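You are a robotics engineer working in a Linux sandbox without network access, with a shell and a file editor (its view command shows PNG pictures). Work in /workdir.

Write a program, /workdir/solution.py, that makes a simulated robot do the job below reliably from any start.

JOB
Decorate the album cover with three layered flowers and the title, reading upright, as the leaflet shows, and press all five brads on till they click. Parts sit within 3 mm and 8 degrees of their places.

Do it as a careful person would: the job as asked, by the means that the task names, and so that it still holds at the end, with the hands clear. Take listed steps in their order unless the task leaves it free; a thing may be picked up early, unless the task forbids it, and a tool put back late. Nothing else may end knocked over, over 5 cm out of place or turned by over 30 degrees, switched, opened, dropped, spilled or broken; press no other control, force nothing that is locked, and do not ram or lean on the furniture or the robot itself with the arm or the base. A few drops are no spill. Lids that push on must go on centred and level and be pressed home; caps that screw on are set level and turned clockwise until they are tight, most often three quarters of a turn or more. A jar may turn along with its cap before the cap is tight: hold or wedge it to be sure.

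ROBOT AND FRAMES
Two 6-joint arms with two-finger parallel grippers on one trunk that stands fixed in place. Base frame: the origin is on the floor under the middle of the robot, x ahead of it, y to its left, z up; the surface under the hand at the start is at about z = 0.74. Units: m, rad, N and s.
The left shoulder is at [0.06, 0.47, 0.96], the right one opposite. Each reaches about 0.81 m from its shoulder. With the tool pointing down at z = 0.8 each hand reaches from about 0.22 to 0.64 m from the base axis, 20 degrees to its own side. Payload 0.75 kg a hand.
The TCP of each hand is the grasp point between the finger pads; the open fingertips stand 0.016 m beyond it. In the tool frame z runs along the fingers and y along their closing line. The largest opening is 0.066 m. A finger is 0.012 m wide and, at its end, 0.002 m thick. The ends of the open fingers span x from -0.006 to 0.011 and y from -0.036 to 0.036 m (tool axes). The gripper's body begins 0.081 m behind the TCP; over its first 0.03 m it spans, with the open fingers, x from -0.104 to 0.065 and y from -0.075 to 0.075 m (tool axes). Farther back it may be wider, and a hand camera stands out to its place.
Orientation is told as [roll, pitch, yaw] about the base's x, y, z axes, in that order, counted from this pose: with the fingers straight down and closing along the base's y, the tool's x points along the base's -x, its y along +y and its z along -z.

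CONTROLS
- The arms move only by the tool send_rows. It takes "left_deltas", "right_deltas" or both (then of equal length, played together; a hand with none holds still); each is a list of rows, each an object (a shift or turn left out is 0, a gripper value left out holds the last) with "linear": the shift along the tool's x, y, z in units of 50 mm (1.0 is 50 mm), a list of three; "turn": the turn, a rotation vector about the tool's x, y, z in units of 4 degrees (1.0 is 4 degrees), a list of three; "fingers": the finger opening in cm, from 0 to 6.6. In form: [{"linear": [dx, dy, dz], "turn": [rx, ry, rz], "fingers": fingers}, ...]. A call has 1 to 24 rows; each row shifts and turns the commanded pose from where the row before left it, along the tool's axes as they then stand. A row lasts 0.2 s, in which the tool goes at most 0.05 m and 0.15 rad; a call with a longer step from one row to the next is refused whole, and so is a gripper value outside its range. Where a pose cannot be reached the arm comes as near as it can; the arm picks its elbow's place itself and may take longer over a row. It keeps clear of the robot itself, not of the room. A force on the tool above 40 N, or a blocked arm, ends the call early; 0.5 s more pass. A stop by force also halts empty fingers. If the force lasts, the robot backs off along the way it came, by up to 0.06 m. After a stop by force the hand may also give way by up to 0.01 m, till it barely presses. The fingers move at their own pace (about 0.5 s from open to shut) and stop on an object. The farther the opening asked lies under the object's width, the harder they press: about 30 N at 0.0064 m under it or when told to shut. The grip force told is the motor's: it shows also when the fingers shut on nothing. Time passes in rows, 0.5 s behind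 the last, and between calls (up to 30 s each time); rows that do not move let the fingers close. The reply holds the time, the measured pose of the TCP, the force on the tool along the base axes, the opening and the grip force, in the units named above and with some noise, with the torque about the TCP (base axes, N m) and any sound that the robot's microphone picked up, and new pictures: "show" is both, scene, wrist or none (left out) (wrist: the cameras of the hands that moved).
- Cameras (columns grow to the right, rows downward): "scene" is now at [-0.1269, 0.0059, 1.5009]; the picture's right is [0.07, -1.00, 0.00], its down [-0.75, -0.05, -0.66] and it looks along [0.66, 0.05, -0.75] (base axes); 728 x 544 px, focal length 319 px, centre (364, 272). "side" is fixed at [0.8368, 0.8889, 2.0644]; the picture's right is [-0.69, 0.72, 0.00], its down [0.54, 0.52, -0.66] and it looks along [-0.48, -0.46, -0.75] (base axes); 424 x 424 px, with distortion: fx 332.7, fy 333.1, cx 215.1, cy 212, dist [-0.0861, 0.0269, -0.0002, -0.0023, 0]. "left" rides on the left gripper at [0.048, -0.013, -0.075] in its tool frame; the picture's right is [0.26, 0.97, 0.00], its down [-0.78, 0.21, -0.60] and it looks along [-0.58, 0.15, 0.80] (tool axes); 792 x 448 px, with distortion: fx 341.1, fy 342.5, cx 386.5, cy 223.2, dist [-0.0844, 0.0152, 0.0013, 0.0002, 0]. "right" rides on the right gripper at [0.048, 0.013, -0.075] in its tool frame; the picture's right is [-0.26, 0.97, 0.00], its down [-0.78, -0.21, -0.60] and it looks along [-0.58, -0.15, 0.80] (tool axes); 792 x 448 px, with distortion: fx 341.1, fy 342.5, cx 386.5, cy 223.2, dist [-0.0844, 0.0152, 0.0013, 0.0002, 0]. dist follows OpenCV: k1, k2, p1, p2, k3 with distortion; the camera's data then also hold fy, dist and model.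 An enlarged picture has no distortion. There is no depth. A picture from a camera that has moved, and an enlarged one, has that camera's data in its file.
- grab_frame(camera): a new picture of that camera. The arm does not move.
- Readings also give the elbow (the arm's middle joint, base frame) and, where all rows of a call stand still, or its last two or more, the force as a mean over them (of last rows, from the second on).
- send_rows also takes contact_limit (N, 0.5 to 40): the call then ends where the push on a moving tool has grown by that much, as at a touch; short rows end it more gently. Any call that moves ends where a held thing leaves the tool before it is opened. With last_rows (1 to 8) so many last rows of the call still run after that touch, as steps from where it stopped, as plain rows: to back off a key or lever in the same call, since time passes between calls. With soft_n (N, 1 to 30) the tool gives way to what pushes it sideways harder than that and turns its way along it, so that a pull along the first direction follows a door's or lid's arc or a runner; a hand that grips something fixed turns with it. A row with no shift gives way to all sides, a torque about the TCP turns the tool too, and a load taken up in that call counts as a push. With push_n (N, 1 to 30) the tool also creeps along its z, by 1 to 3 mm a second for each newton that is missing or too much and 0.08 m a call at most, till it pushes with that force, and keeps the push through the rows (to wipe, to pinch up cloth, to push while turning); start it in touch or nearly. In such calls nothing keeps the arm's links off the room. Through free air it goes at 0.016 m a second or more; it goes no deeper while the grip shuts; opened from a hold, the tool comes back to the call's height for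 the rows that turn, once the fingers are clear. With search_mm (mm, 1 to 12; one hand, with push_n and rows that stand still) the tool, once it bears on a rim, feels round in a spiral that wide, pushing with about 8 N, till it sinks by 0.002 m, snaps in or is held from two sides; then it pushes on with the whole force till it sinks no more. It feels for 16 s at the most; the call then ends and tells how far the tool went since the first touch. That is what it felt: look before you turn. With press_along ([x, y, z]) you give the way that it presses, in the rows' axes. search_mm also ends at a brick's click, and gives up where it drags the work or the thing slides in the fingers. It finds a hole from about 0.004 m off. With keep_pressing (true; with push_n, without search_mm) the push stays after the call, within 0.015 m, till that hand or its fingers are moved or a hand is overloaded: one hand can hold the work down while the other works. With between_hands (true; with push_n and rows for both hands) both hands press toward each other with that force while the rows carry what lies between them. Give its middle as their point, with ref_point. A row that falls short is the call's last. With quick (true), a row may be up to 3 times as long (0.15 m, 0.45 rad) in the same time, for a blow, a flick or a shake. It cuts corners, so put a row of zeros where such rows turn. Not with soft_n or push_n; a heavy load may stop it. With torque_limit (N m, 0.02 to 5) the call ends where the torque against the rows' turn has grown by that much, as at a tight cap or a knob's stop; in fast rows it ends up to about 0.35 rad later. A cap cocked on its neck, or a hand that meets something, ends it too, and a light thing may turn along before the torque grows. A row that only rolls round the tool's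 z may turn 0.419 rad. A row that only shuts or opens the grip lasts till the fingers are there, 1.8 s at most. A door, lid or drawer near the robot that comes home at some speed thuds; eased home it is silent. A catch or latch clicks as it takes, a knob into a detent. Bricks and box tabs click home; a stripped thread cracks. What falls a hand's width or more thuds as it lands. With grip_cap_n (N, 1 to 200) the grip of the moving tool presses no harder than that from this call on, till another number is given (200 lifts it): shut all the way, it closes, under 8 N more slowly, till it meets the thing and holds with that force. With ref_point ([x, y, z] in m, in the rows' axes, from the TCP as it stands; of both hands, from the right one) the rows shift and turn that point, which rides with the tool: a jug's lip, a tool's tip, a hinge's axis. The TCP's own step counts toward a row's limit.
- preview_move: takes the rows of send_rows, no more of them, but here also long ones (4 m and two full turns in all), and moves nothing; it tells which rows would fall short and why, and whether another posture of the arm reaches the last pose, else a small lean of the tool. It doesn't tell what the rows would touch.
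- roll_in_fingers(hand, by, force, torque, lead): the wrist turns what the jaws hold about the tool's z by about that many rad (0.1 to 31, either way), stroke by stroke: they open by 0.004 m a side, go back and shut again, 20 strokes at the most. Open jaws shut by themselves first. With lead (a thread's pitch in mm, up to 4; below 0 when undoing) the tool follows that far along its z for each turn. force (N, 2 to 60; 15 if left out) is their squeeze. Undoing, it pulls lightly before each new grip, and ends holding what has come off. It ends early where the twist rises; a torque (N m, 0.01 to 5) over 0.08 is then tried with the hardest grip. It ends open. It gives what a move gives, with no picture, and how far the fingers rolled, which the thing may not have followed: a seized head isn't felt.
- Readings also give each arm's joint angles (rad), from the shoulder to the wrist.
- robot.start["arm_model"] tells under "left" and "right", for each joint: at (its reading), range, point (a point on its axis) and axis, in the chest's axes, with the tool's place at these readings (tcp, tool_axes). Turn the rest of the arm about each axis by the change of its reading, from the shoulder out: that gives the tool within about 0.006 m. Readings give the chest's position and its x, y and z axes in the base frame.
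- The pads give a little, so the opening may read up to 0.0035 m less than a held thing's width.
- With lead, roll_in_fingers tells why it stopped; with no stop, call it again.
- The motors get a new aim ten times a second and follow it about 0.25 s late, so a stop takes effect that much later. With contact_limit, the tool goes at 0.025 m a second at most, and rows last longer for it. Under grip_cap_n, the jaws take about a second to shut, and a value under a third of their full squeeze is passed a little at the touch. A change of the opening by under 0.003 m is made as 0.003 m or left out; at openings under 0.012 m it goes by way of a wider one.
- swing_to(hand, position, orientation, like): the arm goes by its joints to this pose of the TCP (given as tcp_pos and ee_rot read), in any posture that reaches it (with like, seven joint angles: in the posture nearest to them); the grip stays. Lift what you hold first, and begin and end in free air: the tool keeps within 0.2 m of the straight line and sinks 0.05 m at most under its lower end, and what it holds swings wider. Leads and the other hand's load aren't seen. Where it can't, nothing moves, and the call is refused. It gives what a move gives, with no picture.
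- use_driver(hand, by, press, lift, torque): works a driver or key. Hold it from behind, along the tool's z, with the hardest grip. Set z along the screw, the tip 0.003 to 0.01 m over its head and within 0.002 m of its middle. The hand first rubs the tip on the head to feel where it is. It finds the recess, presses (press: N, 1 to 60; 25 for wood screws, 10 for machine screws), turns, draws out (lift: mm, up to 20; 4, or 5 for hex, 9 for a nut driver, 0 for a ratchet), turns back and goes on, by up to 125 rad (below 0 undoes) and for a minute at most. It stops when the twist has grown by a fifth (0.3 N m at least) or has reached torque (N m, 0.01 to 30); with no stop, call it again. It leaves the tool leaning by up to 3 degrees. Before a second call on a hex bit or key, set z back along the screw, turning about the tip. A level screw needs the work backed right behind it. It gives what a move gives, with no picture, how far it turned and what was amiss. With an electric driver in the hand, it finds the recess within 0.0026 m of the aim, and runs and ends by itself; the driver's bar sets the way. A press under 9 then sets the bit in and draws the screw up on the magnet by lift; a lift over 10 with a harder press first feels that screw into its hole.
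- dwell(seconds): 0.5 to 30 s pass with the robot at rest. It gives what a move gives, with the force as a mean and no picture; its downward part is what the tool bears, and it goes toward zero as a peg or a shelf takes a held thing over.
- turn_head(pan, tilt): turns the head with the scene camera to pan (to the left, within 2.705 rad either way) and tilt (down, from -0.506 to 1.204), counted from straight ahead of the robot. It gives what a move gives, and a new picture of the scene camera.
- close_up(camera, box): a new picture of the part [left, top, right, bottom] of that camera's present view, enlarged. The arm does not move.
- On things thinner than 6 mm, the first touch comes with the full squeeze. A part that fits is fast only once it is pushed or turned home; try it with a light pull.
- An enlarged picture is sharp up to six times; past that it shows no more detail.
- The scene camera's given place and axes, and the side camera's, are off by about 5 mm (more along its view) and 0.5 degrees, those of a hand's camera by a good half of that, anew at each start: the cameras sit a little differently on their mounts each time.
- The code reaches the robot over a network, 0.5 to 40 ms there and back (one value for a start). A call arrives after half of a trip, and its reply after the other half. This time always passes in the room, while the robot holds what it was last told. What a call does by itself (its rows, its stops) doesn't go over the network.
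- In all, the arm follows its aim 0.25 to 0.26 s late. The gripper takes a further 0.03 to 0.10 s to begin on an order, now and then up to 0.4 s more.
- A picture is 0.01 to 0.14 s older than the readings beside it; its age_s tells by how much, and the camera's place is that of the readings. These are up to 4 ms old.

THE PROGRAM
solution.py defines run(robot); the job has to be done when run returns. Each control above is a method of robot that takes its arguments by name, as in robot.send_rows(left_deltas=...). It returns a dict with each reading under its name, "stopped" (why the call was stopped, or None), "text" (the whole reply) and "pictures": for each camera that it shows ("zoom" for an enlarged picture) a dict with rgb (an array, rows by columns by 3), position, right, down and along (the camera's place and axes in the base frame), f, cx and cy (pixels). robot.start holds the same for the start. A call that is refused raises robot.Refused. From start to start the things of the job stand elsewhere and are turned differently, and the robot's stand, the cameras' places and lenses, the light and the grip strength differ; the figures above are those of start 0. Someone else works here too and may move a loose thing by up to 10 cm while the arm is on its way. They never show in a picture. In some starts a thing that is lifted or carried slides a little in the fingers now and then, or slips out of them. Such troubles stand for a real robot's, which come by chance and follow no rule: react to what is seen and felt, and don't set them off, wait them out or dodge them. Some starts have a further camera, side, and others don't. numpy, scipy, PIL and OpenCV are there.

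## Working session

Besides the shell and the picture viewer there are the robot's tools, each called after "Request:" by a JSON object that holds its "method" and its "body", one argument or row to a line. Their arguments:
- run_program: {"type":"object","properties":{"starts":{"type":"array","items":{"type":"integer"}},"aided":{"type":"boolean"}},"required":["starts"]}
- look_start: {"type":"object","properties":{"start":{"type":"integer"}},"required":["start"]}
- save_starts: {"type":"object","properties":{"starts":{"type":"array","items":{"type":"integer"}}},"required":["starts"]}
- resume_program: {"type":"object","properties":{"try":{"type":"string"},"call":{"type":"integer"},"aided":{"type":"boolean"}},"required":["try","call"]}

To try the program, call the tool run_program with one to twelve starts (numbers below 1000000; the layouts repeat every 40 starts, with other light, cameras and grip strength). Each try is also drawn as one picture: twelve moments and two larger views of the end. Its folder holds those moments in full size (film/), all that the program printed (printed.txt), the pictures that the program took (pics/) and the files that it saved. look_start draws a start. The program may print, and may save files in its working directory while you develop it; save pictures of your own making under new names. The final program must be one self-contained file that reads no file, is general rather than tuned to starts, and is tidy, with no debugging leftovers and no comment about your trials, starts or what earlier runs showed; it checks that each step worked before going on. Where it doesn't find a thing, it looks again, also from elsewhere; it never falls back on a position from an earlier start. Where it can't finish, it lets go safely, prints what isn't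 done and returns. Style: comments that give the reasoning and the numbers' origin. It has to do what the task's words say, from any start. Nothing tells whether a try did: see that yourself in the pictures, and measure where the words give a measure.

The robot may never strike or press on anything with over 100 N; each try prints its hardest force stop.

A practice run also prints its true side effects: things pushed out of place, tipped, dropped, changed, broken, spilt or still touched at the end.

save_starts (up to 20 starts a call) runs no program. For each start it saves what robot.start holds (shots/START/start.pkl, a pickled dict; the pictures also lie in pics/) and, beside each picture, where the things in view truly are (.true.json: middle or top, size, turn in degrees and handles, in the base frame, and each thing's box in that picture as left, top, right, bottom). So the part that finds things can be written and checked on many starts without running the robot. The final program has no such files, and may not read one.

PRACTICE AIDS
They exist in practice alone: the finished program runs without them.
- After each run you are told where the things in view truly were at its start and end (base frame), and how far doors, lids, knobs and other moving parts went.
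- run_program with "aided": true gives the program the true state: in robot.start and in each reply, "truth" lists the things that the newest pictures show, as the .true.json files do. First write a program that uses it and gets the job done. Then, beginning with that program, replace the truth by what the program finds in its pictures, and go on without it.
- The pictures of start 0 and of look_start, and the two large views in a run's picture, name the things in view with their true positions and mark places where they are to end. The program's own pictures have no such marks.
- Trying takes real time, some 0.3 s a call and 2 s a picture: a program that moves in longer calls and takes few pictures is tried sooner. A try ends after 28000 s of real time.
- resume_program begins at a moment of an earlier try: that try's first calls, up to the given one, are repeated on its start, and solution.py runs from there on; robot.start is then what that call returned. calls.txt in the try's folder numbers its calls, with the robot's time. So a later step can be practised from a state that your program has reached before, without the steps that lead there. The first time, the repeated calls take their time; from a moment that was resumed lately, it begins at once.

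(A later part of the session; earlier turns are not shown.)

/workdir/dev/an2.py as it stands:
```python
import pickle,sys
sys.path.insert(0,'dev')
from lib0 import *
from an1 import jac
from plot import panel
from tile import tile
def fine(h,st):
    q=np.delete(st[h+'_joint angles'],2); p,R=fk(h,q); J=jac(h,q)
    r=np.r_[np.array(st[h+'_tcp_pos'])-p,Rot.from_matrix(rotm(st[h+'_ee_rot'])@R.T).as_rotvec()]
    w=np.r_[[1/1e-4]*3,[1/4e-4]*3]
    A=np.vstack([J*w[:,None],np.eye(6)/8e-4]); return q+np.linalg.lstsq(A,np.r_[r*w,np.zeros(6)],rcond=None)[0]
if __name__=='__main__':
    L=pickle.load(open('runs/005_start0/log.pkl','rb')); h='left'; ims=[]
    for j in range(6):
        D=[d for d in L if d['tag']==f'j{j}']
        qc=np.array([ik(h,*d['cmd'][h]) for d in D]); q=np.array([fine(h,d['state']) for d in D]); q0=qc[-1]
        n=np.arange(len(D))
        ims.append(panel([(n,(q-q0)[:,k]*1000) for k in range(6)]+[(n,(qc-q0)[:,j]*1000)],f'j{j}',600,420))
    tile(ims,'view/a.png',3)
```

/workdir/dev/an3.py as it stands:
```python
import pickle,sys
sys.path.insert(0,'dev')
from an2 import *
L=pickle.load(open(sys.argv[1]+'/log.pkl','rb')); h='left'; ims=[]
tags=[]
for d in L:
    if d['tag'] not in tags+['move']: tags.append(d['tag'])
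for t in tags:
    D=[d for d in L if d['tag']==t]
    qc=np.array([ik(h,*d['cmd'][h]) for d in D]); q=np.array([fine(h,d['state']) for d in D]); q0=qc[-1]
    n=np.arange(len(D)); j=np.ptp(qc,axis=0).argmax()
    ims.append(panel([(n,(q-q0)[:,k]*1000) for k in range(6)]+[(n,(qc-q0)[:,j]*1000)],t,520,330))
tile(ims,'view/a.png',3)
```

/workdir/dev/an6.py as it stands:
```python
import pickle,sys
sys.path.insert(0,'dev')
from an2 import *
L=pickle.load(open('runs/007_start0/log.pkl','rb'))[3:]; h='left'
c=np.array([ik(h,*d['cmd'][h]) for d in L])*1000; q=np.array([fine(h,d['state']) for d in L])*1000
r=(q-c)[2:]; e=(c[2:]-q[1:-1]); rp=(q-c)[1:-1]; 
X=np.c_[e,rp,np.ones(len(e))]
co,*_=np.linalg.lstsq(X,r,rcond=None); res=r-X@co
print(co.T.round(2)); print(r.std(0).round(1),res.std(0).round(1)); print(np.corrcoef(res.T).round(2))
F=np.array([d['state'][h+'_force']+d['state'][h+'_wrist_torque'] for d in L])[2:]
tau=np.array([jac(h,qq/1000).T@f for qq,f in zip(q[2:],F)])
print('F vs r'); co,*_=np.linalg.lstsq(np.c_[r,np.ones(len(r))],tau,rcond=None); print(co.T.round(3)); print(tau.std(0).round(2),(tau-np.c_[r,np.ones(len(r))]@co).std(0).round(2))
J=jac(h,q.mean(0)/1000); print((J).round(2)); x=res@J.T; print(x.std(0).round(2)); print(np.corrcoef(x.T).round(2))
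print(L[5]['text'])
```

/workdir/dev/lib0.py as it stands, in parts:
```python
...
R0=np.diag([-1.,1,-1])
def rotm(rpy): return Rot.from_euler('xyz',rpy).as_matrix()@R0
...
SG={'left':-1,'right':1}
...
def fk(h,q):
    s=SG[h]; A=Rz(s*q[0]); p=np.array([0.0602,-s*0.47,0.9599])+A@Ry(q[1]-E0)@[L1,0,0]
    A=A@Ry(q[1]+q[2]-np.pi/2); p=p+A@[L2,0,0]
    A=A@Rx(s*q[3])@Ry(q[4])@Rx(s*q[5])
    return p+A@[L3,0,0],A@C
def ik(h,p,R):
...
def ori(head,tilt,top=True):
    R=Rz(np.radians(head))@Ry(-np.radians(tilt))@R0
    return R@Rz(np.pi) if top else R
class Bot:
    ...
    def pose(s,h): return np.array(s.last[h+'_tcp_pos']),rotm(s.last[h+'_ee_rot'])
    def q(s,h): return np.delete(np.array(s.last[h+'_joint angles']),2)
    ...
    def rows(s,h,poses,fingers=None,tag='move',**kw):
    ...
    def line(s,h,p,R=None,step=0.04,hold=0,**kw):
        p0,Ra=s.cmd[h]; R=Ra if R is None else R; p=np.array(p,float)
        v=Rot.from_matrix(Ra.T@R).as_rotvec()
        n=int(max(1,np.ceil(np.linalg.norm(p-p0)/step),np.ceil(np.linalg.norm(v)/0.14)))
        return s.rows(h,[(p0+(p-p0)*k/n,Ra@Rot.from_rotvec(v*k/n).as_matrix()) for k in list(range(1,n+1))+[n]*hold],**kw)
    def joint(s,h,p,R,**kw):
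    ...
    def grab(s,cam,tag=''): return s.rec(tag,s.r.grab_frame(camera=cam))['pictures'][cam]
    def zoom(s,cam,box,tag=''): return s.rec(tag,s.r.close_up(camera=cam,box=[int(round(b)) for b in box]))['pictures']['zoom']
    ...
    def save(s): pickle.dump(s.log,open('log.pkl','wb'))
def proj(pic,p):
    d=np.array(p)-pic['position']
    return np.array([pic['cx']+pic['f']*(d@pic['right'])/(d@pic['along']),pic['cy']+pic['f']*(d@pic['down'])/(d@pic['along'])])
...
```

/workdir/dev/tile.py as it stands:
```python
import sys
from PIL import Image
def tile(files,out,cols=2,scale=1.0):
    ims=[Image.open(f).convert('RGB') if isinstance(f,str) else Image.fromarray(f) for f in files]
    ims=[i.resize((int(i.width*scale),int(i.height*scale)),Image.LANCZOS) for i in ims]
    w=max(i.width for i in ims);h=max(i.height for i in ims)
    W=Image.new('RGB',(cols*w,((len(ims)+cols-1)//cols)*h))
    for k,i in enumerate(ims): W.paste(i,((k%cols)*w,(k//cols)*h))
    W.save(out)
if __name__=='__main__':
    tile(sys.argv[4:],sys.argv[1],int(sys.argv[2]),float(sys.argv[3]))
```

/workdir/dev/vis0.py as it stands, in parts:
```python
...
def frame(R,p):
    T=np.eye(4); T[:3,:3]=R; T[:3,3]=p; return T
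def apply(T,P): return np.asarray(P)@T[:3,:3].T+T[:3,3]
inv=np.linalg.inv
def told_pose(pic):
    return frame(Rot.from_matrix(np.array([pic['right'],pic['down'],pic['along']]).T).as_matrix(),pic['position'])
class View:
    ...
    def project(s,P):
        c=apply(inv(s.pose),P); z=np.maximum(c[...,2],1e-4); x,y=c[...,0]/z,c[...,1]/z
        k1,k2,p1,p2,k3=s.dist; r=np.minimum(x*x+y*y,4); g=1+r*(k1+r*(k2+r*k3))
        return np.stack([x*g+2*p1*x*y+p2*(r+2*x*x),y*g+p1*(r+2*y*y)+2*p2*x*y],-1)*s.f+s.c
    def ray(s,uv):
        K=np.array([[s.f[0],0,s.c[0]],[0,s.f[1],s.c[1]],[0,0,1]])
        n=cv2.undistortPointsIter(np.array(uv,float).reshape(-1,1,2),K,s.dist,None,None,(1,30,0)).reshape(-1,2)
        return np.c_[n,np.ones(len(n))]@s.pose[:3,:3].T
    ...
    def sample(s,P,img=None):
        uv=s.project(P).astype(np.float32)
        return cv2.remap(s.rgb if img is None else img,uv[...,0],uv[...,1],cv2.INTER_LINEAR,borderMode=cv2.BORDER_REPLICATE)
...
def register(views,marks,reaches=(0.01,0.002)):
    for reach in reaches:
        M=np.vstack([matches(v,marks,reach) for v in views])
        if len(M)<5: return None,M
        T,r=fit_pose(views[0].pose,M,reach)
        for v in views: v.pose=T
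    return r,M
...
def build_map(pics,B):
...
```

```bash
cd /workdir; cat >> dev/an6.py <<'E'
print('----')
m=(q[2:]-q[1:-1]); k=np.arange(len(m))%10==8
print(np.c_[np.abs(e[k]).max(1),m[k],[d['time_s'] for d,kk in zip(L[2:],k) if kk]].round(1))
P=np.array([np.r_[d['cmd'][h][0],Rot.from_matrix(d['cmd'][h][1]@R0.T).as_euler('xyz'),Rot.from_matrix(d['cmd'][h][1]).as_quat(canonical=True)] for d in L])[2:]*1000
for a in range(10):
    per=np.geomspace(0.5,25,1500); Z=np.exp(2j*np.pi*P[:,a][None]/per[:,None])@(res/res.std(0))/len(res)
    i,j=np.unravel_index(np.abs(Z).argmax(),Z.shape); print(a,per[i].round(2),j,np.abs(Z[i,j]).round(2))
print([np.mean(res[l:]*res[:-l],0)/res.var(0) for l in (1,2,3)])
from scipy.stats import kurtosis; print(kurtosis(res))
E
python3 dev/an6.py | sed -n '/----/,$p'
```

```text
----
[[  1.5  -0.1  -1.    0.1   4.6   6.8  -2.   21.4]
 [  0.9   0.9   2.7  -3.1   1.1   2.8   0.3  29. ]
 [  1.8  -0.   -0.1  -0.4   0.8   0.8   0.4  36.6]
 [  0.8   0.4   0.4   3.4  -2.4  -2.    1.5  44.2]
 [  1.1   0.1  -0.5   0.   -0.5  -2.9   0.7  51.6]
 [  0.8   0.1  -1.9   3.1  -0.4   2.9   2.3  59.2]
 [  1.2  -0.2  -1.   -1.   -2.2  -0.9   1.4  66.9]
 [  0.6   0.1   0.4   0.7   0.7   0.2  -2.   76.4]
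 [  2.1  -0.1   0.    1.3  -0.5  -1.6   0.6  86. ]
 [  1.2   0.1   0.2  -1.2  -0.5   0.8   0.2  95.4]
 [  2.1   1.    0.2   1.6  -3.5  -4.1   6.9 105.3]
 [  1.2  -0.1  -0.3  -0.5  -0.2   1.   -0.  114.7]
 [  2.2   0.9  -0.2  -0.3  -1.3   1.1   1.7 124.2]
 [  0.9  -0.5   0.    9.1  -0.8  -7.9   0.7 133.7]
 [  1.1   0.4  -0.4   1.8  -5.9  -5.3   6.4 151.4]
 [  1.   -0.   -0.3  -0.3   0.1   1.   -0.2 168.8]
 [  1.8   0.3  -0.8  -0.4  -2.4  -2.5   3.2 186.4]
 [  0.8  -1.5  -0.   -1.2   0.2   1.1   0.  204. ]
 [  1.9   0.   -0.3  -0.5  -2.   -0.7   1.5 221.5]
 [  0.7   0.2   0.1  -0.1  -1.1   0.4   1.3 239. ]
 [  1.3   0.   -0.5   0.1  -1.6  -2.2   1.  256.5]]
0 0.75 3 0.16
1 0.64 0 0.17
2 0.63 2 0.18
3 0.51 4 0.23
4 2.47 5 0.18
5 0.93 2 0.18
6 1.88 4 0.17
7 0.8 2 0.16
8 0.62 4 0.2
9 0.94 0 0.17
[array([ 0.11932234, -0.01201872,  0.1453172 ,  0.02779954,  0.04289256,  0.03401507]), array([ 0.17846799, -0.10712241,  0.12152548,  0.04074318, -0.01139081,  0.12236653]), array([ 0.19636389, -0.06838663,  0.00200563,  0.02282576,  0.01238529,  0.0062698 ])]
[ 0.01644616  8.51976869  0.14137372 -0.31555726 -0.3070437   0.16087716]
```

```bash
cd /workdir; cat dev/lib0.py > solution.py; cat >> solution.py <<'E'
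def run(robot):
    b=Bot(robot); t0=time.time()
    B=np.array([0.465,0.03,0])
    b.joint('left',[0.3,0.4,0.95],ori(0,10))
    b.joint('right',[0.3,-0.4,0.95],ori(0,10))
    h='left'
    b.joint(h,B+[0.07,0.05,0.87],ori(-20,32))
    b.line(h,B+[0.07,0.05,0.86],hold=3)
    q0=ik(h,*b.cmd[h]); e=np.eye(6)[4]
    seq=([1]*2+[-1]*4+[1]*2)*2
    for n in (24,12,6,3):
        q=q0.copy()
        for d in seq:
            b.rows(h,[fk(h,q+e*d*0.006*k/n) for k in range(1,n+1)],tag=f'n{n}'); q=q+e*d*0.006
    for a,n in ((0.00002,16),(0.0002,16),(0.0005,16),(0.002,16),(0,0)):
        q=q0.copy()
        for d in seq:
            q=q+e*d*0.006
            b.rows(h,[fk(h,q+e*a*(k%2)) for k in range(n+1)],tag=f'wig{a}')
    b.save()
E
```

```text
(no output)
```

Request:
{"method": "run_program", "body": {
  "starts": [0],
  "aided": true
}}

```text
start 0: the program ran to its end; ended at 458 s after 148 calls; force stops 0; side effects: none; picture: runs/008_start0/film.png
truly, at the start (base frame, m): large paper rosette middle [0.545, 0.295, 0.772], turned -90.0 degrees; large paper rosette middle [0.365, 0.295, 0.772], turned -90.0 degrees; large paper rosette middle [0.455, 0.295, 0.772], turned -90.0 degrees; medium paper rosette middle [0.365, 0.205, 0.772], turned -90.0 degrees; medium paper rosette middle [0.455, 0.205, 0.772], turned -90.0 degrees; medium paper rosette middle [0.545, 0.205, 0.772], turned -90.0 degrees; small paper rosette middle [0.455, -0.22, 0.772], turned -90.0 degrees; small paper rosette middle [0.545, -0.22, 0.772], turned -90.0 degrees; small paper rosette middle [0.365, -0.22, 0.772], turned -90.0 degrees; title plate middle [0.35, 0.03, 0.77], turned -90.0 degrees; copper brad middle [0.448, -0.151, 0.763], turned 9.0 degrees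; copper brad middle [0.649, -0.185, 0.745], turned 51.0 degrees; copper brad middle [0.323, -0.156, 0.763], turned -159.0 degrees; copper brad middle [0.392, -0.179, 0.763], turned 116.0 degrees; copper brad middle [0.577, -0.156, 0.763], turned -54.0 degrees; cover project board middle [0.465, 0.03, 0.757], turned -90.0 degrees
truly, at the end (base frame, m): large paper rosette middle [0.545, 0.295, 0.772], turned -90.0 degrees; large paper rosette middle [0.365, 0.295, 0.772], turned -90.0 degrees; large paper rosette middle [0.455, 0.295, 0.772], turned -90.0 degrees; medium paper rosette middle [0.365, 0.205, 0.772], turned -90.0 degrees; medium paper rosette middle [0.455, 0.205, 0.772], turned -90.0 degrees; medium paper rosette middle [0.545, 0.205, 0.772], turned -90.0 degrees; small paper rosette middle [0.455, -0.22, 0.772], turned -90.0 degrees; small paper rosette middle [0.545, -0.22, 0.772], turned -90.0 degrees; small paper rosette middle [0.365, -0.22, 0.772], turned -90.0 degrees; title plate middle [0.35, 0.03, 0.77], turned -90.0 degrees; copper brad middle [0.448, -0.151, 0.763], turned 9.0 degrees; copper brad middle [0.323, -0.156, 0.763], turned -159.0 degrees; copper brad middle [0.392, -0.179, 0.763], turned 116.0 degrees; fern album cover middle [0.505, 0.03, 0.769], turned -90.0 degrees; cover project board middle [0.465, 0.03, 0.757], turned -90.0 degrees; flower cover leaflet middle [0.775, 0.06, 0.873], turned -84.0 degrees
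left goal q [ 0.33 -0.4   2.35 -0.07  1.02 -2.78]
right goal q [ 0.33 -0.4   2.35 -0.07  1.02 -2.78]
left goal q [ 0.76  0.69  1.26 -0.33  0.69 -2.53]
```

```bash
cd /workdir; python3 dev/an3.py $(ls -d runs/* | tail -1)
```

```text
(no output)
```

View /workdir/view/a.png

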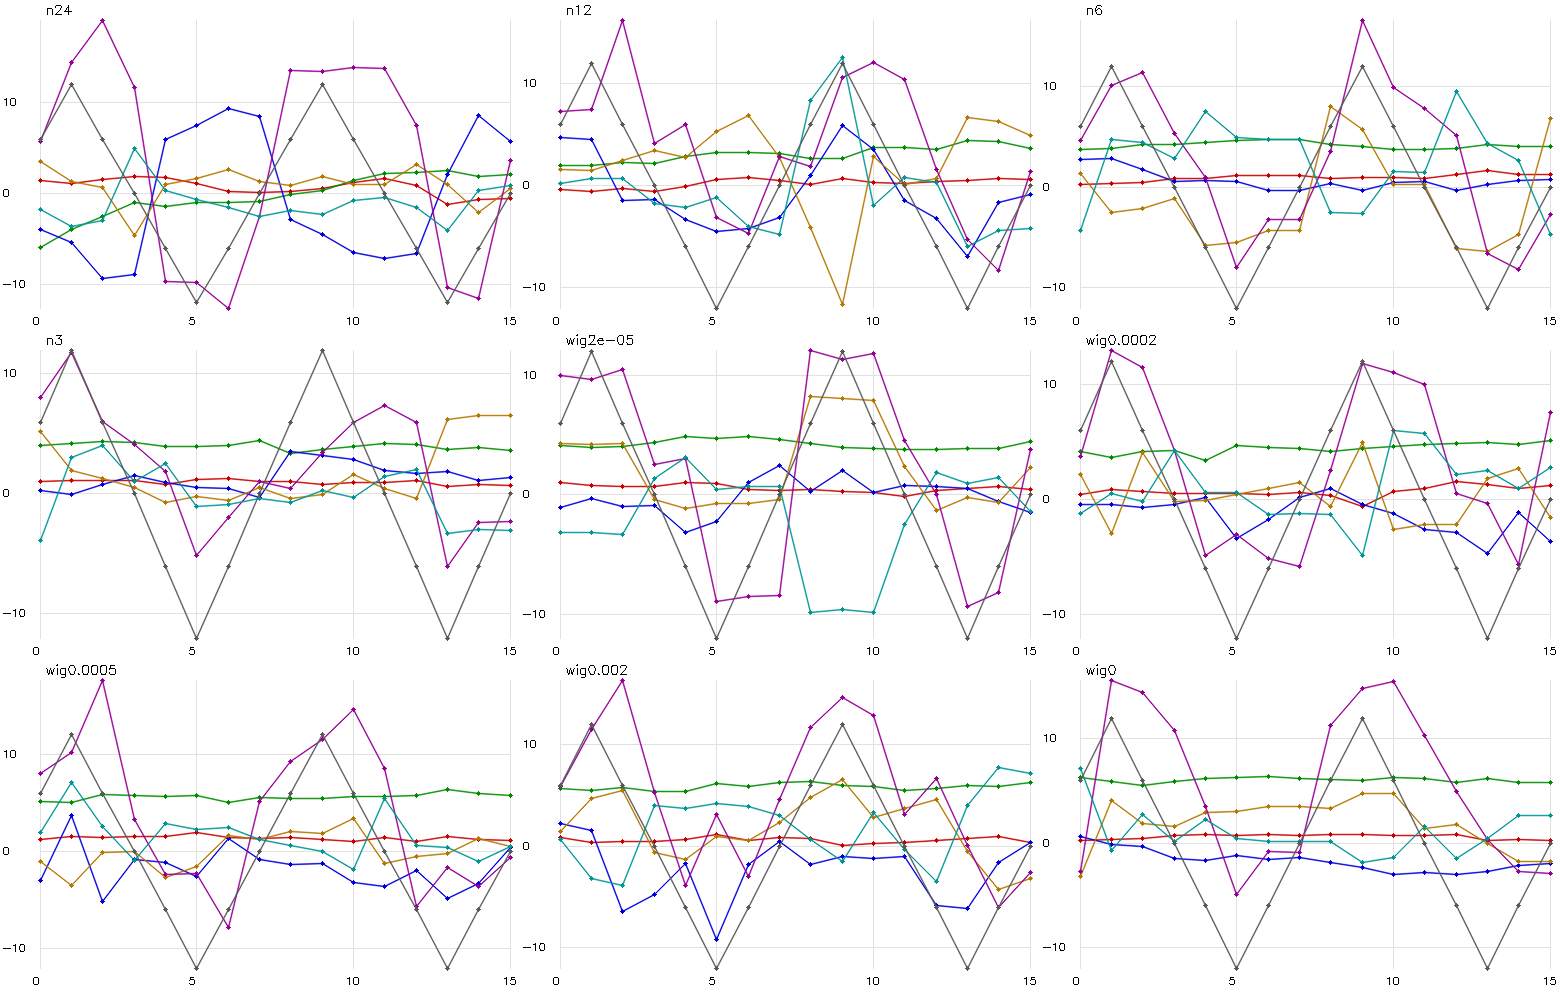

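```bash
cd /workdir; cat dev/lib0.py dev/vis0.py > solution.py; cat >> solution.py <<'E'
def run(robot):
    b=Bot(robot); t0=time.time()
    B=np.array([0.465,0.03,0.758]); TB=frame(np.eye(3),B)
    b.joint('left',[0.3,0.4,0.95],ori(0,10))
    b.joint('right',[0.3,-0.4,0.95],ori(0,10))
    pic=robot.start['pictures']['scene']; pics=[]
    for y in (0.23,0,-0.23):
        for x in (-0.07,0.07):
            c=proj(pic,B+[x,y,0]); pics.append(b.zoom('scene',[c[0]-60,c[1]-45,c[0]+60,c[1]+45],'map'))
    V,marks=build_map(pics,frame(np.eye(3),[0.465,0.0235,0.758]))
    corr={}
    def look(h):
        pic=b.grab(h,'cal'); T0=inv(TB)@told_pose(pic); first=h not in corr
        v=View(pic,T0@corr.get(h,np.eye(4)))
        r,M=register([v],[m for m in marks if m[0][2]>0 or not first],(0.03,0.004,0.002) if first else (0.011,0.003,0.002))
        if r is not None:
            corr[h]=inv(T0)@v.pose; b.log[-1]['seen']=v.pose
            print(h,len(r),(r<3e-4).sum(),((v.pose[:3,3]-T0[:3,3])*1000).round(1),np.degrees(Rot.from_matrix(v.pose[:3,:3]@T0[:3,:3].T).as_rotvec()).round(2))
        return v
    def z(h,v,p,tag,w=66):
        c=v.project(np.array(p)); c=np.clip(c,[w,w*.566],[792-w,448-w*.566]); b.zoom(h,[c[0]-w,c[1]-w*.566,c[0]+w,c[1]+w*.566],tag); b.log[-1]['seen']=v.pose
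    h='left'
    for p,hd,t,zz in (([.089,.044,.1],-20,32,None),([.089,.044,.055],-20,32,[.089,.044,.015]),([-.012,-.008,.06],-25,32,None),([-.1,0,.06],-25,30,None),([-.115,0,.06],0,30,None),([-.1,.09,.06],0,20,None),([-.1,.175,.06],-15,30,[-.1,.175,.016]),([-.1,.265,.06],-15,30,[-.1,.265,.016]),([0,.265,.06],0,20,None),([.08,.265,.06],0,30,None),([.08,.175,.06],-15,30,None)):
        b.line(h,B+p,ori(hd,t),hold=2); v=look(h)
        if zz: z(h,v,zz,'top',66 if zz[1]<.2 else 140)
    for w in (0.04,0.02,0.0,0.03):
        b.line(h,b.cmd[h][0],fingers=w,hold=2); look(h); b.zoom(h,[250,100,500,241],'fingers')
    b.line(h,[0.3,0.4,0.95],ori(0,10))
    h='right'
    for p,hd,t,zz in (([.07,-.05,.1],20,32,None),([-.012,-.082,.06],20,32,None),([-.1,-.1,.06],20,30,None),([-.073,-.209,.06],20,30,[-.073,-.209,.008]),([-.1,-.25,.06],0,30,[-.1,-.25,.016]),([0,-.25,.06],0,20,None),([.08,-.25,.06],10,30,None),([.17,-.215,.05],15,25,[.184,-.215,-.008]),([.08,-.17,.06],15,30,None)):
        b.line(h,B+p,ori(hd,t),hold=2); v=look(h)
        if zz: z(h,v,zz,'top')
    b.line(h,B+[0,-.15,.2],ori(20,10)); b.joint(h,B+[0,-.15,.2],ori(45,10,False)); del corr[h]
    b.line(h,B+[-.02,-.06,.08],ori(45,25,False),hold=2); look(h)
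    b.line(h,B+[.07,-.07,.05],ori(45,45,False),hold=2); v=look(h); z(h,v,[.093,-.055,.012],'side')
    b.line(h,B+[-.03,-.1,.05],ori(45,45,False),hold=2); v=look(h); z(h,v,[-.012,-.082,.008],'side')
    b.line('left',B+[.04,.0,.08],ori(-35,30),hold=2); look('left'); v=look(h); z(h,v,[.04,0,.075],'finger',130)
    b.line(h,B+[-.04,-.2,.05],ori(45,45,False),hold=2); v=look(h); z(h,v,[-.017,-.181,.005],'side')
    b.line(h,B+[-.06,-.3,.045],ori(45,45,False),hold=2); v=look(h); z(h,v,[-.01,-.25,.01],'side');  z(h,v,[.08,-.25,.01],'side'); z(h,v,[.112,-.186,.005],'side')
    b.save()
E
```

```text
(no output)
```

Request:
{"method": "run_program", "body": {
  "starts": [0],
  "aided": true
}}

```text
start 0: the program ran to its end; ended at 93 s after 89 calls; force stops 0; side effects: none; picture: runs/009_start0/film.png
truly, at the start (base frame, m): large paper rosette middle [0.545, 0.295, 0.772], turned -90.0 degrees; large paper rosette middle [0.365, 0.295, 0.772], turned -90.0 degrees; large paper rosette middle [0.455, 0.295, 0.772], turned -90.0 degrees; medium paper rosette middle [0.365, 0.205, 0.772], turned -90.0 degrees; medium paper rosette middle [0.455, 0.205, 0.772], turned -90.0 degrees; medium paper rosette middle [0.545, 0.205, 0.772], turned -90.0 degrees; small paper rosette middle [0.455, -0.22, 0.772], turned -90.0 degrees; small paper rosette middle [0.545, -0.22, 0.772], turned -90.0 degrees; small paper rosette middle [0.365, -0.22, 0.772], turned -90.0 degrees; title plate middle [0.35, 0.03, 0.77], turned -90.0 degrees; copper brad middle [0.448, -0.151, 0.763], turned 9.0 degrees; copper brad middle [0.649, -0.185, 0.745], turned 51.0 degrees; copper brad middle [0.323, -0.156, 0.763], turned -159.0 degrees; copper brad middle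 [0.392, -0.179, 0.763], turned 116.0 degrees; copper brad middle [0.577, -0.156, 0.763], turned -54.0 degrees; cover project board middle [0.465, 0.03, 0.757], turned -90.0 degrees
truly, at the end (base frame, m): large paper rosette middle [0.545, 0.295, 0.772], turned -90.0 degrees; large paper rosette middle [0.365, 0.295, 0.772], turned -90.0 degrees; large paper rosette middle [0.455, 0.295, 0.772], turned -90.0 degrees; medium paper rosette middle [0.365, 0.205, 0.772], turned -90.0 degrees; medium paper rosette middle [0.455, 0.205, 0.772], turned -90.0 degrees; medium paper rosette middle [0.545, 0.205, 0.772], turned -90.0 degrees; small paper rosette middle [0.455, -0.22, 0.772], turned -90.0 degrees; small paper rosette middle [0.545, -0.22, 0.772], turned -90.0 degrees; small paper rosette middle [0.365, -0.22, 0.772], turned -90.0 degrees; title plate middle [0.35, 0.03, 0.77], turned -90.0 degrees; copper brad middle [0.448, -0.151, 0.763], turned 9.0 degrees; copper brad middle [0.323, -0.156, 0.763], turned -159.0 degrees; copper brad middle [0.392, -0.179, 0.763], turned 116.0 degrees; copper brad middle [0.577, -0.156, 0.763], turned -54.0 degrees; fern album cover middle [0.505, 0.03, 0.769], turned -90.0 degrees; cover project board middle [0.465, 0.03, 0.757], turned -90.0 degrees
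left goal q [ 0.33 -0.4   2.35 -0.07  1.02 -2.78]
right goal q [ 0.33 -0.4   2.35 -0.07  1.02 -2.78]
left 122 122 [-5.7  4.   6.1] [-3.19 -0.62  0.13]
left 154 154 [-5.5  4.3  6.1] [-3.26 -0.57  0.27]
left 112 112 [-6.1  3.3  5.5] [-3.33  0.34  0.22]
left 37 36 [-7.3  2.5  4.2] [-3.18  1.02  0.23]
left 55 55 [-8.4  1.4  1.1] [-3.05  1.35 -0.02]
left 54 54 [-7.3  0.8  3.3] [-3.31  0.42  0.6 ]
left 48 46 [-8.9  2.8  2.1] [-3.07  1.21  0.43]
left 38 38 [-10.3   3.1   1.4] [-2.86  1.48  0.54]
left 98 98 [-5.8  3.2  5.2] [-2.92 -1.42  0.94]
left 83 81 [-6.7  3.6  4.4] [-3.05 -1.21  0.48]
left 127 126 [-5.5  4.8  6.2] [-3.08 -1.17  0.65]
left 117 117 [-5.5  4.9  6.3] [-3.08 -1.17  0.65]
left 123 121 [-5.6  4.9  6.1] [-3.08 -1.17  0.66]
left 150 144 [-5.5  4.6  6.1] [-3.09 -1.17  0.65]
left 118 116 [-5.6  4.8  6.2] [-3.07 -1.16  0.65]
right 128 128 [-5.5  9.9  1.3] [-1.28 -2.03  4.53]
right 113 113 [-5.9 10.8  0.3] [-1.05 -1.39  4.81]
right 37 33 [-6.8 11.3 -0.6] [-0.87 -1.06  4.92]
right 59 59 [-6.6 11.2  0.4] [-0.8  -1.09  4.91]
right 50 50 [-4.5 11.5 -1.2] [-1.02 -0.03  4.93]
right 92 92 [-2.6 10.4  1. ] [-0.45 -1.27  4.86]
right 82 82 [-3.7  9.9  2.2] [-1.23 -1.65  4.65]
right 46 46 [-3.6  8.2  2.1] [-1.1  -2.05  4.47]
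right 92 92 [-4.1  9.8  1.6] [-1.09 -1.71  4.69]
right goal q [ 0.71  0.53  1.16  0.01  1.28 -0.08]
right 132 126 [ 2.1 -0.5 -1.9] [-0.46 -3.03  4.17]
right 105 97 [ 3.  -2.4 -0.3] [-1.73 -4.25  2.77]
right 100 82 [ 3.  -1.7 -0.4] [-1.42 -4.11  3.32]
left 140 134 [-4.2  5.2  7.5] [-3.27 -0.59  0.62]
right 93 78 [ 3.6 -3.3 -0.7] [-1.9  -4.21  2.77]
right 46 33 [ 1.9 -0.9  0.3] [-1.22 -3.73  3.46]
right 26 23 [ 1.4 -0.8  0.6] [-1.12 -3.66  3.47]
```

```bash
cd /workdir; cat > dev/show.py <<'E'
import pickle,sys
sys.path.insert(0,'dev')
from tile import tile
L=pickle.load(open(sys.argv[1]+'/log.pkl','rb'))
ims=[list(d['pictures'].values())[0]['rgb'] for d in L if d['tag'] in sys.argv[5:]]
tile(ims,sys.argv[2],int(sys.argv[3]),float(sys.argv[4]))
E
R=$(ls -d runs/* | tail -1); python3 dev/show.py $R view/a.png 2 0.9 top; python3 dev/show.py $R view/b.png 2 0.9 side finger
```

```text
(no output)
```

View /workdir/view/a.png

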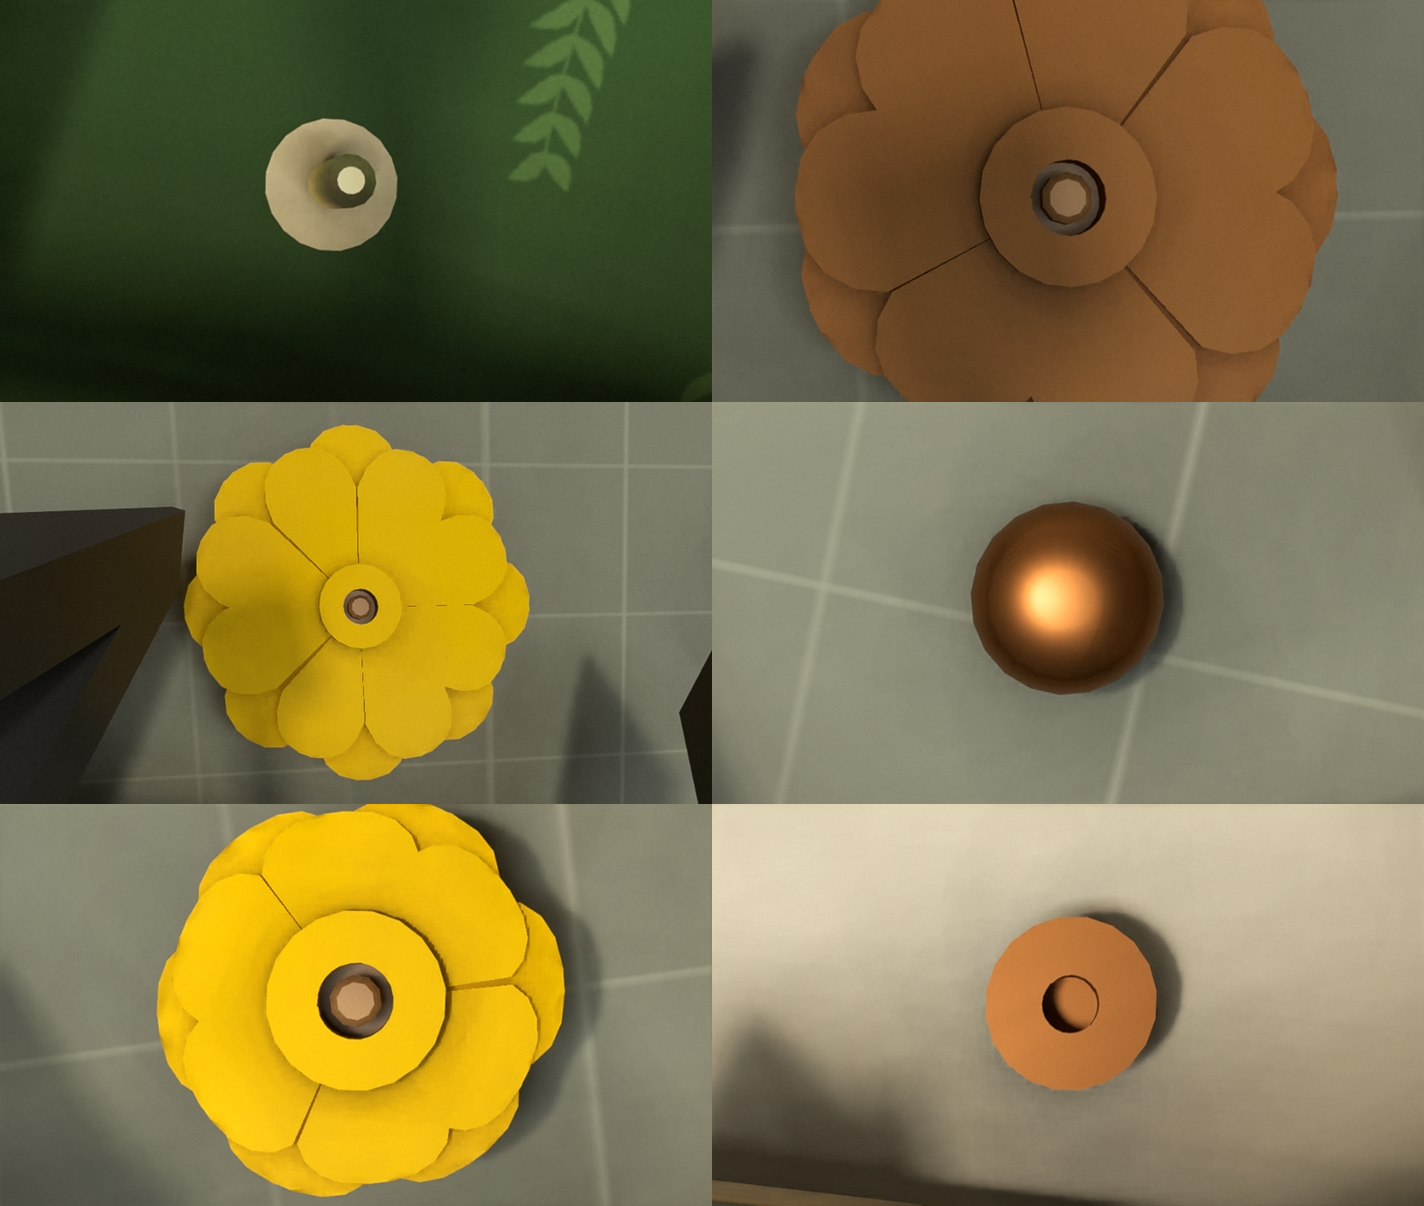

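View /workdir/view/b.png

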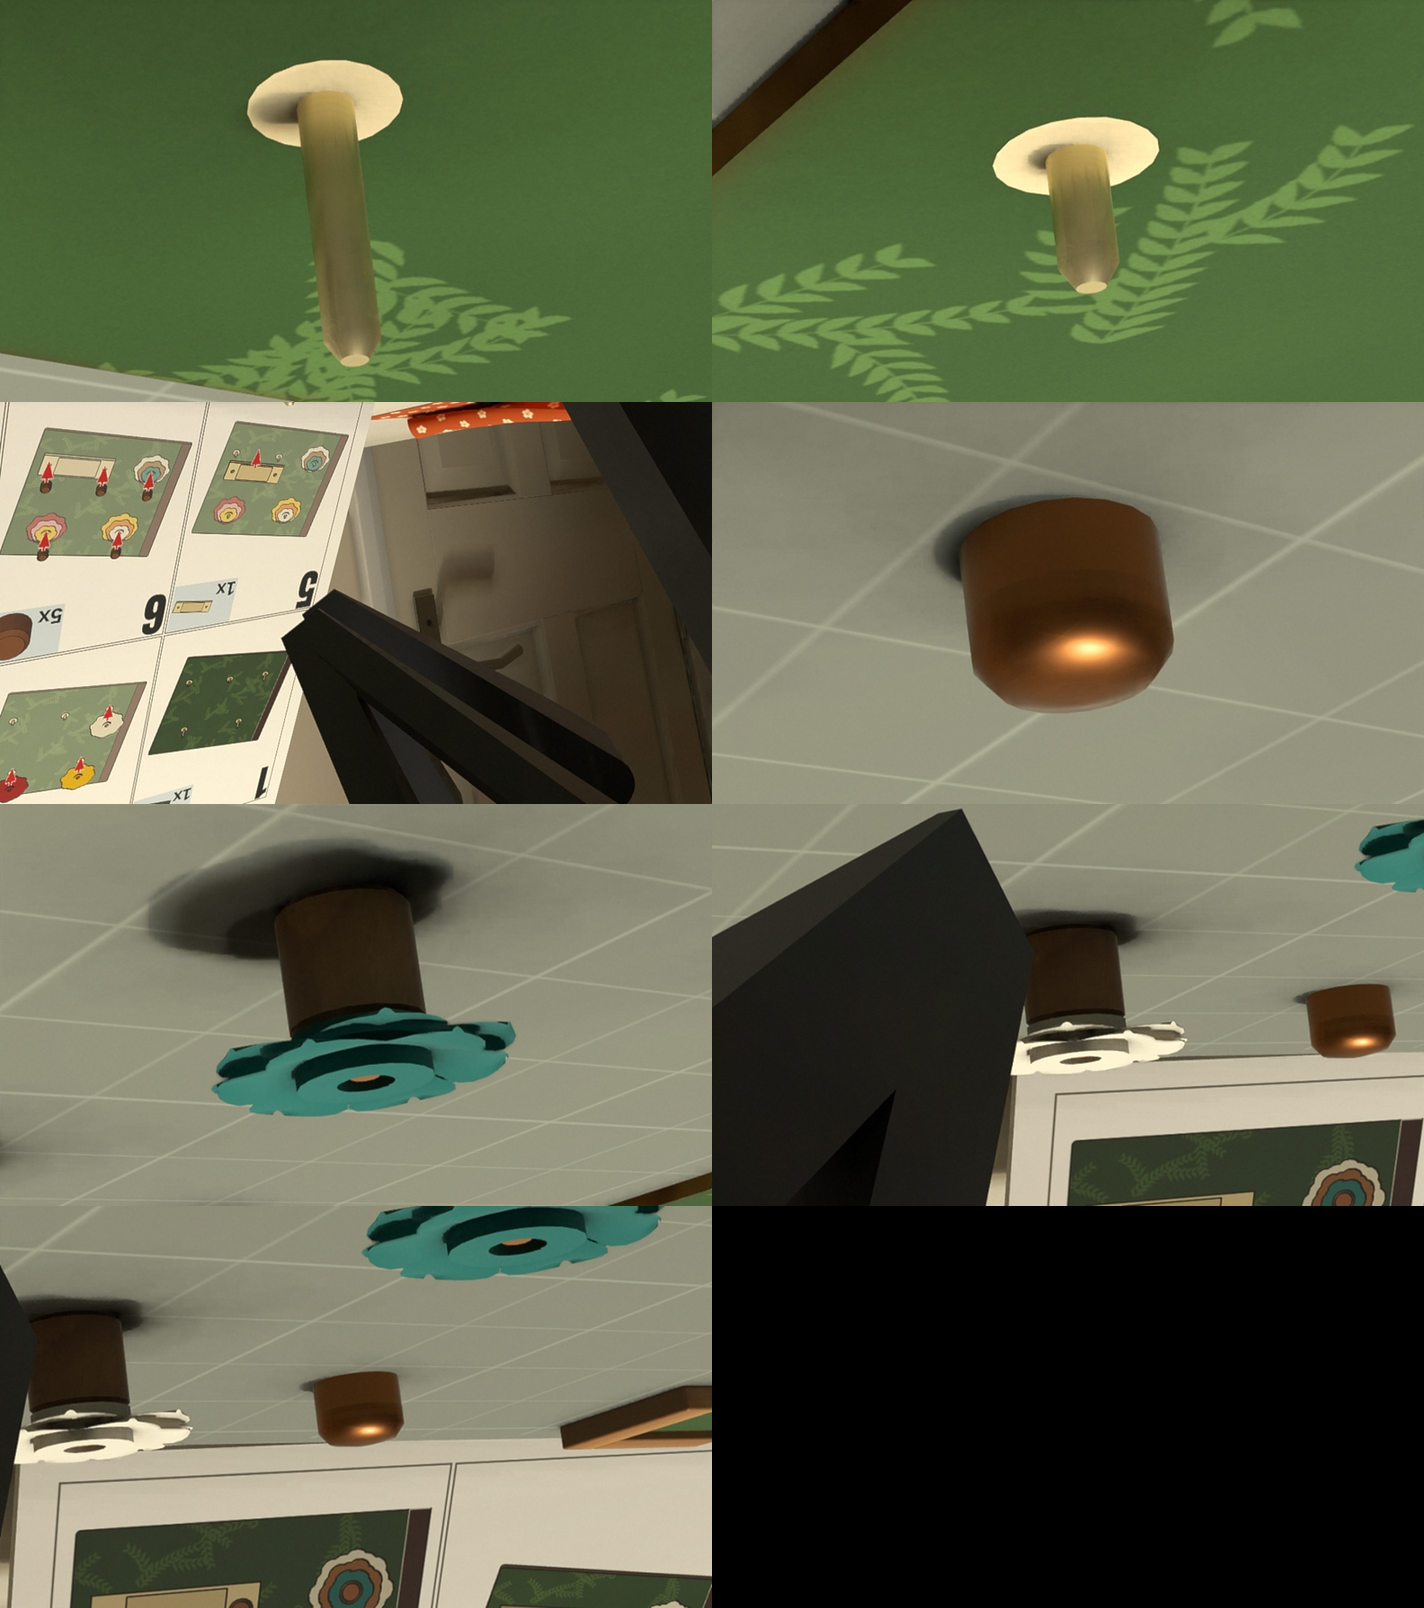

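```bash
cd /workdir; cat > dev/an7.py <<'E'
exec(open('dev/lib0.py').read()); exec(open('dev/vis0.py').read())
import sys; sys.path.insert(0,'dev')
from tile import tile
L=pickle.load(open('runs/009_start0/log.pkl','rb'))
i=[k for k,d in enumerate(L) if d['tag']=='finger'][0]
dl=L[i-2]; st=dl['state']; h='left'
X=inv(told_pose(dl['pictures'][h]))@frame(rotm(st[h+'_ee_rot']),st[h+'_tcp_pos']); print(inv(X).round(4),st['left_width'])
T=dl['seen']@X; v=View(L[i]['pictures']['zoom'],L[i]['seen'])
print('cam in tool',apply(inv(T),v.pose[:3,3]))
xs=np.arange(-.025,.025,.0001); zs=np.arange(-.04,.025,.0001)
ims=[]
for y in (.0165,):
    P=np.stack([*np.meshgrid(xs,[y],zs,indexing='ij')],-1)[:,0]
    im=v.sample(apply(T,P)); im=(255*(im/255.)**.5).astype(np.uint8)
    for k in range(0,650,50): cv2.line(im,(k,0),(k,500),(255,0,0) if k==400 else (0,160,255),1); cv2.line(im,(0,k),(650,k),(255,0,0) if k==250 else (0,160,255),1)
    ims.append(im)
for d in L:
    if d['tag']=='fingers' and len(ims)<4:
        pic=d['pictures']['zoom']; v=View(pic,inv(X)); w=d['state']['left_width']; print(w)
        im=(255*(pic['rgb']/255.)**.6).astype(np.uint8)
        for z in (0,.016):
            for s in (-1,1): cv2.circle(im,tuple(v.project(np.array([0,s*w/2,z])).round().astype(int).tolist()),3,(255,0,0),-1)
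        ims.append(im)
tile(ims,'view/a.png',2,.9)
E
python3 dev/an7.py
```

```text
[[ 0.2571 -0.7747 -0.5777  0.0473]
 [ 0.9664  0.2062  0.1535 -0.0114]
 [ 0.0002 -0.5978  0.8017 -0.0753]
 [ 0.      0.      0.      1.    ]] 0.03
cam in tool [-0.03815723  0.20745173  0.02669065]
0.0399
0.0201
0.0
```

View /workdir/view/a.png

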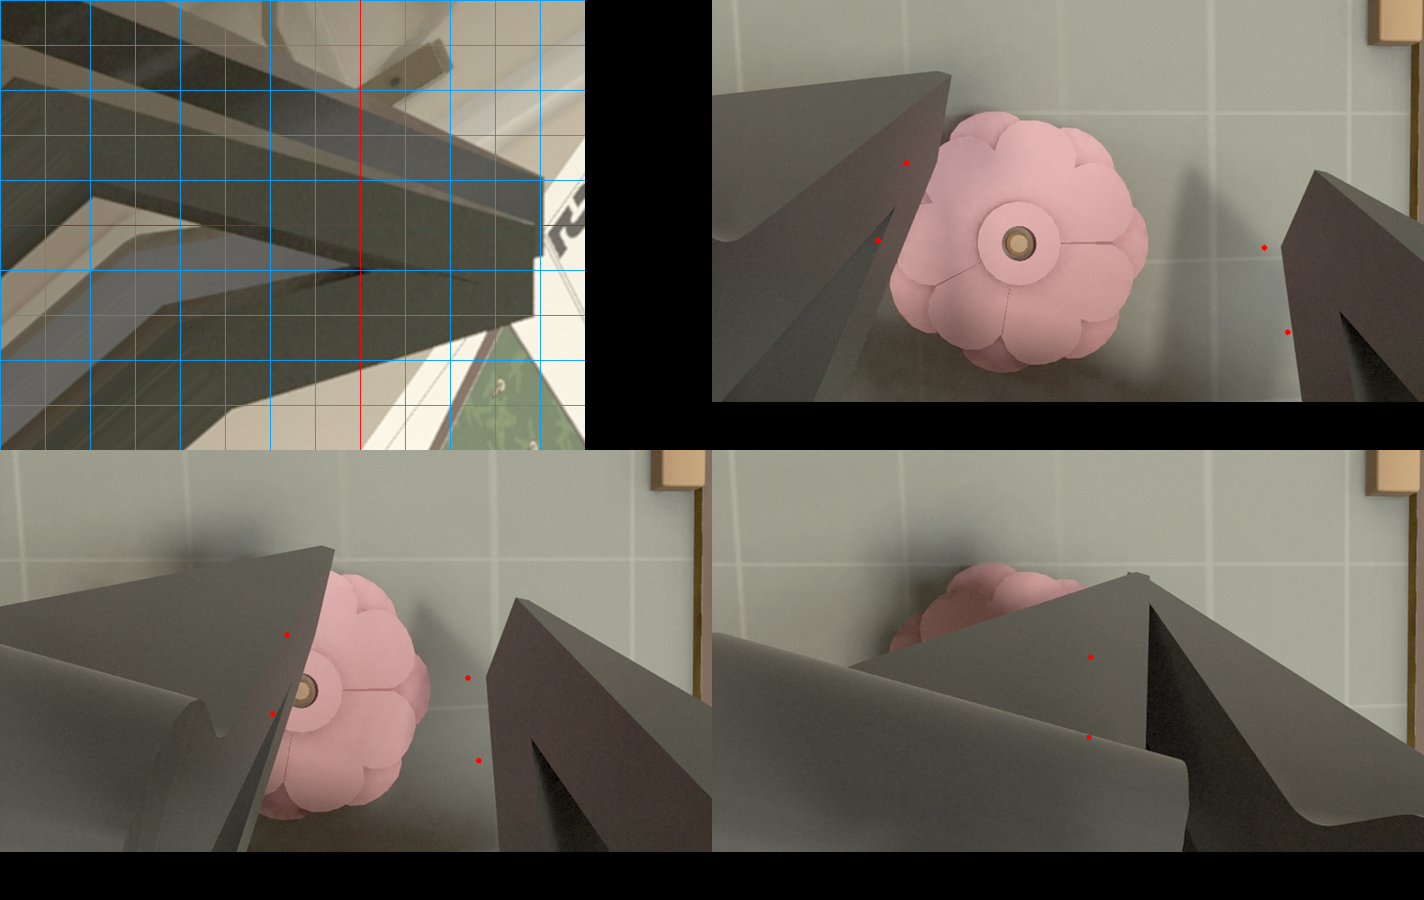

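```bash
cd /workdir; cat > dev/an8.py <<'E'
exec(open('dev/lib0.py').read()); exec(open('dev/vis0.py').read())
import sys; sys.path.insert(0,'dev')
from tile import tile
L=pickle.load(open('runs/009_start0/log.pkl','rb'))
def XX(d,h): st=d['state']; return inv(told_pose(d['pictures'][h]))@frame(rotm(st[h+'_ee_rot']),st[h+'_tcp_pos'])
for h in SG:
    A=np.array([inv(XX(d,h))[:3,3] for d in L if d['tag']=='cal' and h in d['pictures']]); print(h,A.mean(0),A.std(0))
i=[k for k,d in enumerate(L) if d['tag']=='finger'][0]
T=L[i-2]['seen']@XX(L[i-2],'left'); v=View(L[i-1]['pictures']['right'],L[i-1]['seen'])
xs=np.arange(-.13,.08,.0004); zs=np.arange(-.2,.03,.0004); ims=[]
P=np.stack([*np.meshgrid(xs,[0.02],zs,indexing='ij')],-1)[:,0]
im=v.sample(apply(T,P)); im=(255*(im/255.)**.5).astype(np.uint8)
for k in range(0,650,25): cv2.line(im,(k,0),(k,600),(255,0,0) if k in(250,500) else (0,160,255),1); cv2.line(im,(0,k),(650,k),(255,0,0) if k in (75,325) else (0,160,255),1)
ims.append(im)
sub=[]
for h,k in (('left',8),('left',11),('right',5)):
    d=[d for d in L if d['tag']=='cal' and h in d['pictures']][k]
    v=View(d['pictures'][h],inv(XX(d,h))); P=np.stack([*np.meshgrid(np.arange(.018,-.008,-.00015),np.arange(-.05,.05,.00015),[.016],indexing='ij')],-1)[:,:,0]
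    sub.append((255*(v.sample(P)/255.)**.7).astype(np.uint8))
ims.append(np.vstack(sub))
tile(ims,'view/a.png',2,1)
# posts: bright discs on the cover plane, from top-down wrist pictures
POST=np.array([[.089,.044],[.093,-.055],[-.016,.057],[-.012,-.008],[-.012,-.082]])
def circle(v,c,r,sign):
    c=np.array(c,float)
    for it in range(4):
        a=np.linspace(0,2*np.pi,72,endpoint=False); u=np.c_[np.cos(a),np.sin(a),0*a]; s=r+np.linspace(-1,1,61)*min(r*.6,(.003 if it<2 else .001))
        g=v.sample(c+u[:,None]*s[None,:,None],v.rgb.astype(np.float32))[...,0]; d=sign*np.gradient(cv2.GaussianBlur(g,(7,1),0),axis=1); rr=s[d.argmax(1)]; w=d.max(1)/d.max()
        A=np.c_[u[:,:2],np.ones(72)]; ww=w.copy()
        for k in range(10):
            x=np.linalg.lstsq(A*ww[:,None],rr*ww,rcond=None)[0]; ww=w/(1+((A@x-rr)/.0002)**2)
        c[:2]+=x[:2]
    return (np.r_[c[:2],x[2]]*1000).round(2)
for d in L:
    if d['tag']=='cal' and 'seen' in d and d['seen'][2,2]<-.9:
        v=View(list(d['pictures'].values())[0],d['seen'])
        for k,p in enumerate(POST):
            if np.linalg.norm(v.pose[:2,3]-p)<.05: print('post',k,circle(v,[*p,.003],.0055,-1))
        if np.linalg.norm(v.pose[:2,3]-[-.115,0])<.03: print('title',[circle(v,[-.115,s*.037,.014],.0027,1) for s in(1,-1)])
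V,marks=build_map([d['pictures']['zoom'] for d in L if d['tag']=='map'],frame(np.eye(3),[0.465,0.0235,0.758]))
for p in POST: print(circle(V[3],[*p,.003],.0055,-1))
print([circle(V[2],[-.115,s*.037,.014],.0027,1) for s in(1,-1)])
S=[d for d in L if d['tag']=='side']
for d,uv,p in ((S[0],(355/.9,360/.9),POST[1]),(S[1],((1091-712)/.9,287/.9),POST[4])):
    v=View(d['pictures']['zoom'],d['seen']); c=circle(v,[*p,.003],.0055,-1)[:2]/1000; r=v.ray([uv])[0]; o=v.pose[:3,3]; t=(c-o[:2])@r[:2]/(r[:2]@r[:2]); print('tip',c,o+t*r)
E
python3 dev/an8.py
```

```text
left [ 0.04671052 -0.0120768  -0.07556536] [0.00025503 0.00036093 0.00017209]
right [ 0.04820452  0.01283876 -0.07492608] [0.00019058 0.00017585 0.00015986]
post 0 [90.84 45.04  5.63]
post 0 [90.77 45.11  5.64]
post 2 [-15.57  56.94   5.43]
post 3 [-9.29 -7.91  5.62]
title [array([-114.33,   37.09,    2.76]), array([-114.42,  -36.79,    2.74])]
title [array([-113.78,   37.2 ,    2.9 ]), array([-114.47,  -36.72,    2.73])]
post 1 [ 95.78 -54.96   5.67]
post 4 [ -9.33 -81.96   5.62]
[90.9  45.06  5.66]
[ 95.97 -54.97   5.65]
[-14.23  58.06   5.65]
[-9.28 -7.9   5.66]
[ -9.27 -81.96   5.67]
[array([-114.55,   37.11,    2.75]), array([-114.6 ,  -36.83,    2.73])]
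tip [ 0.09568 -0.05503] [ 0.09566357 -0.05500791  0.02212679]
tip [-0.00968 -0.07882] [-0.00961222 -0.07889504  0.01217971]
```

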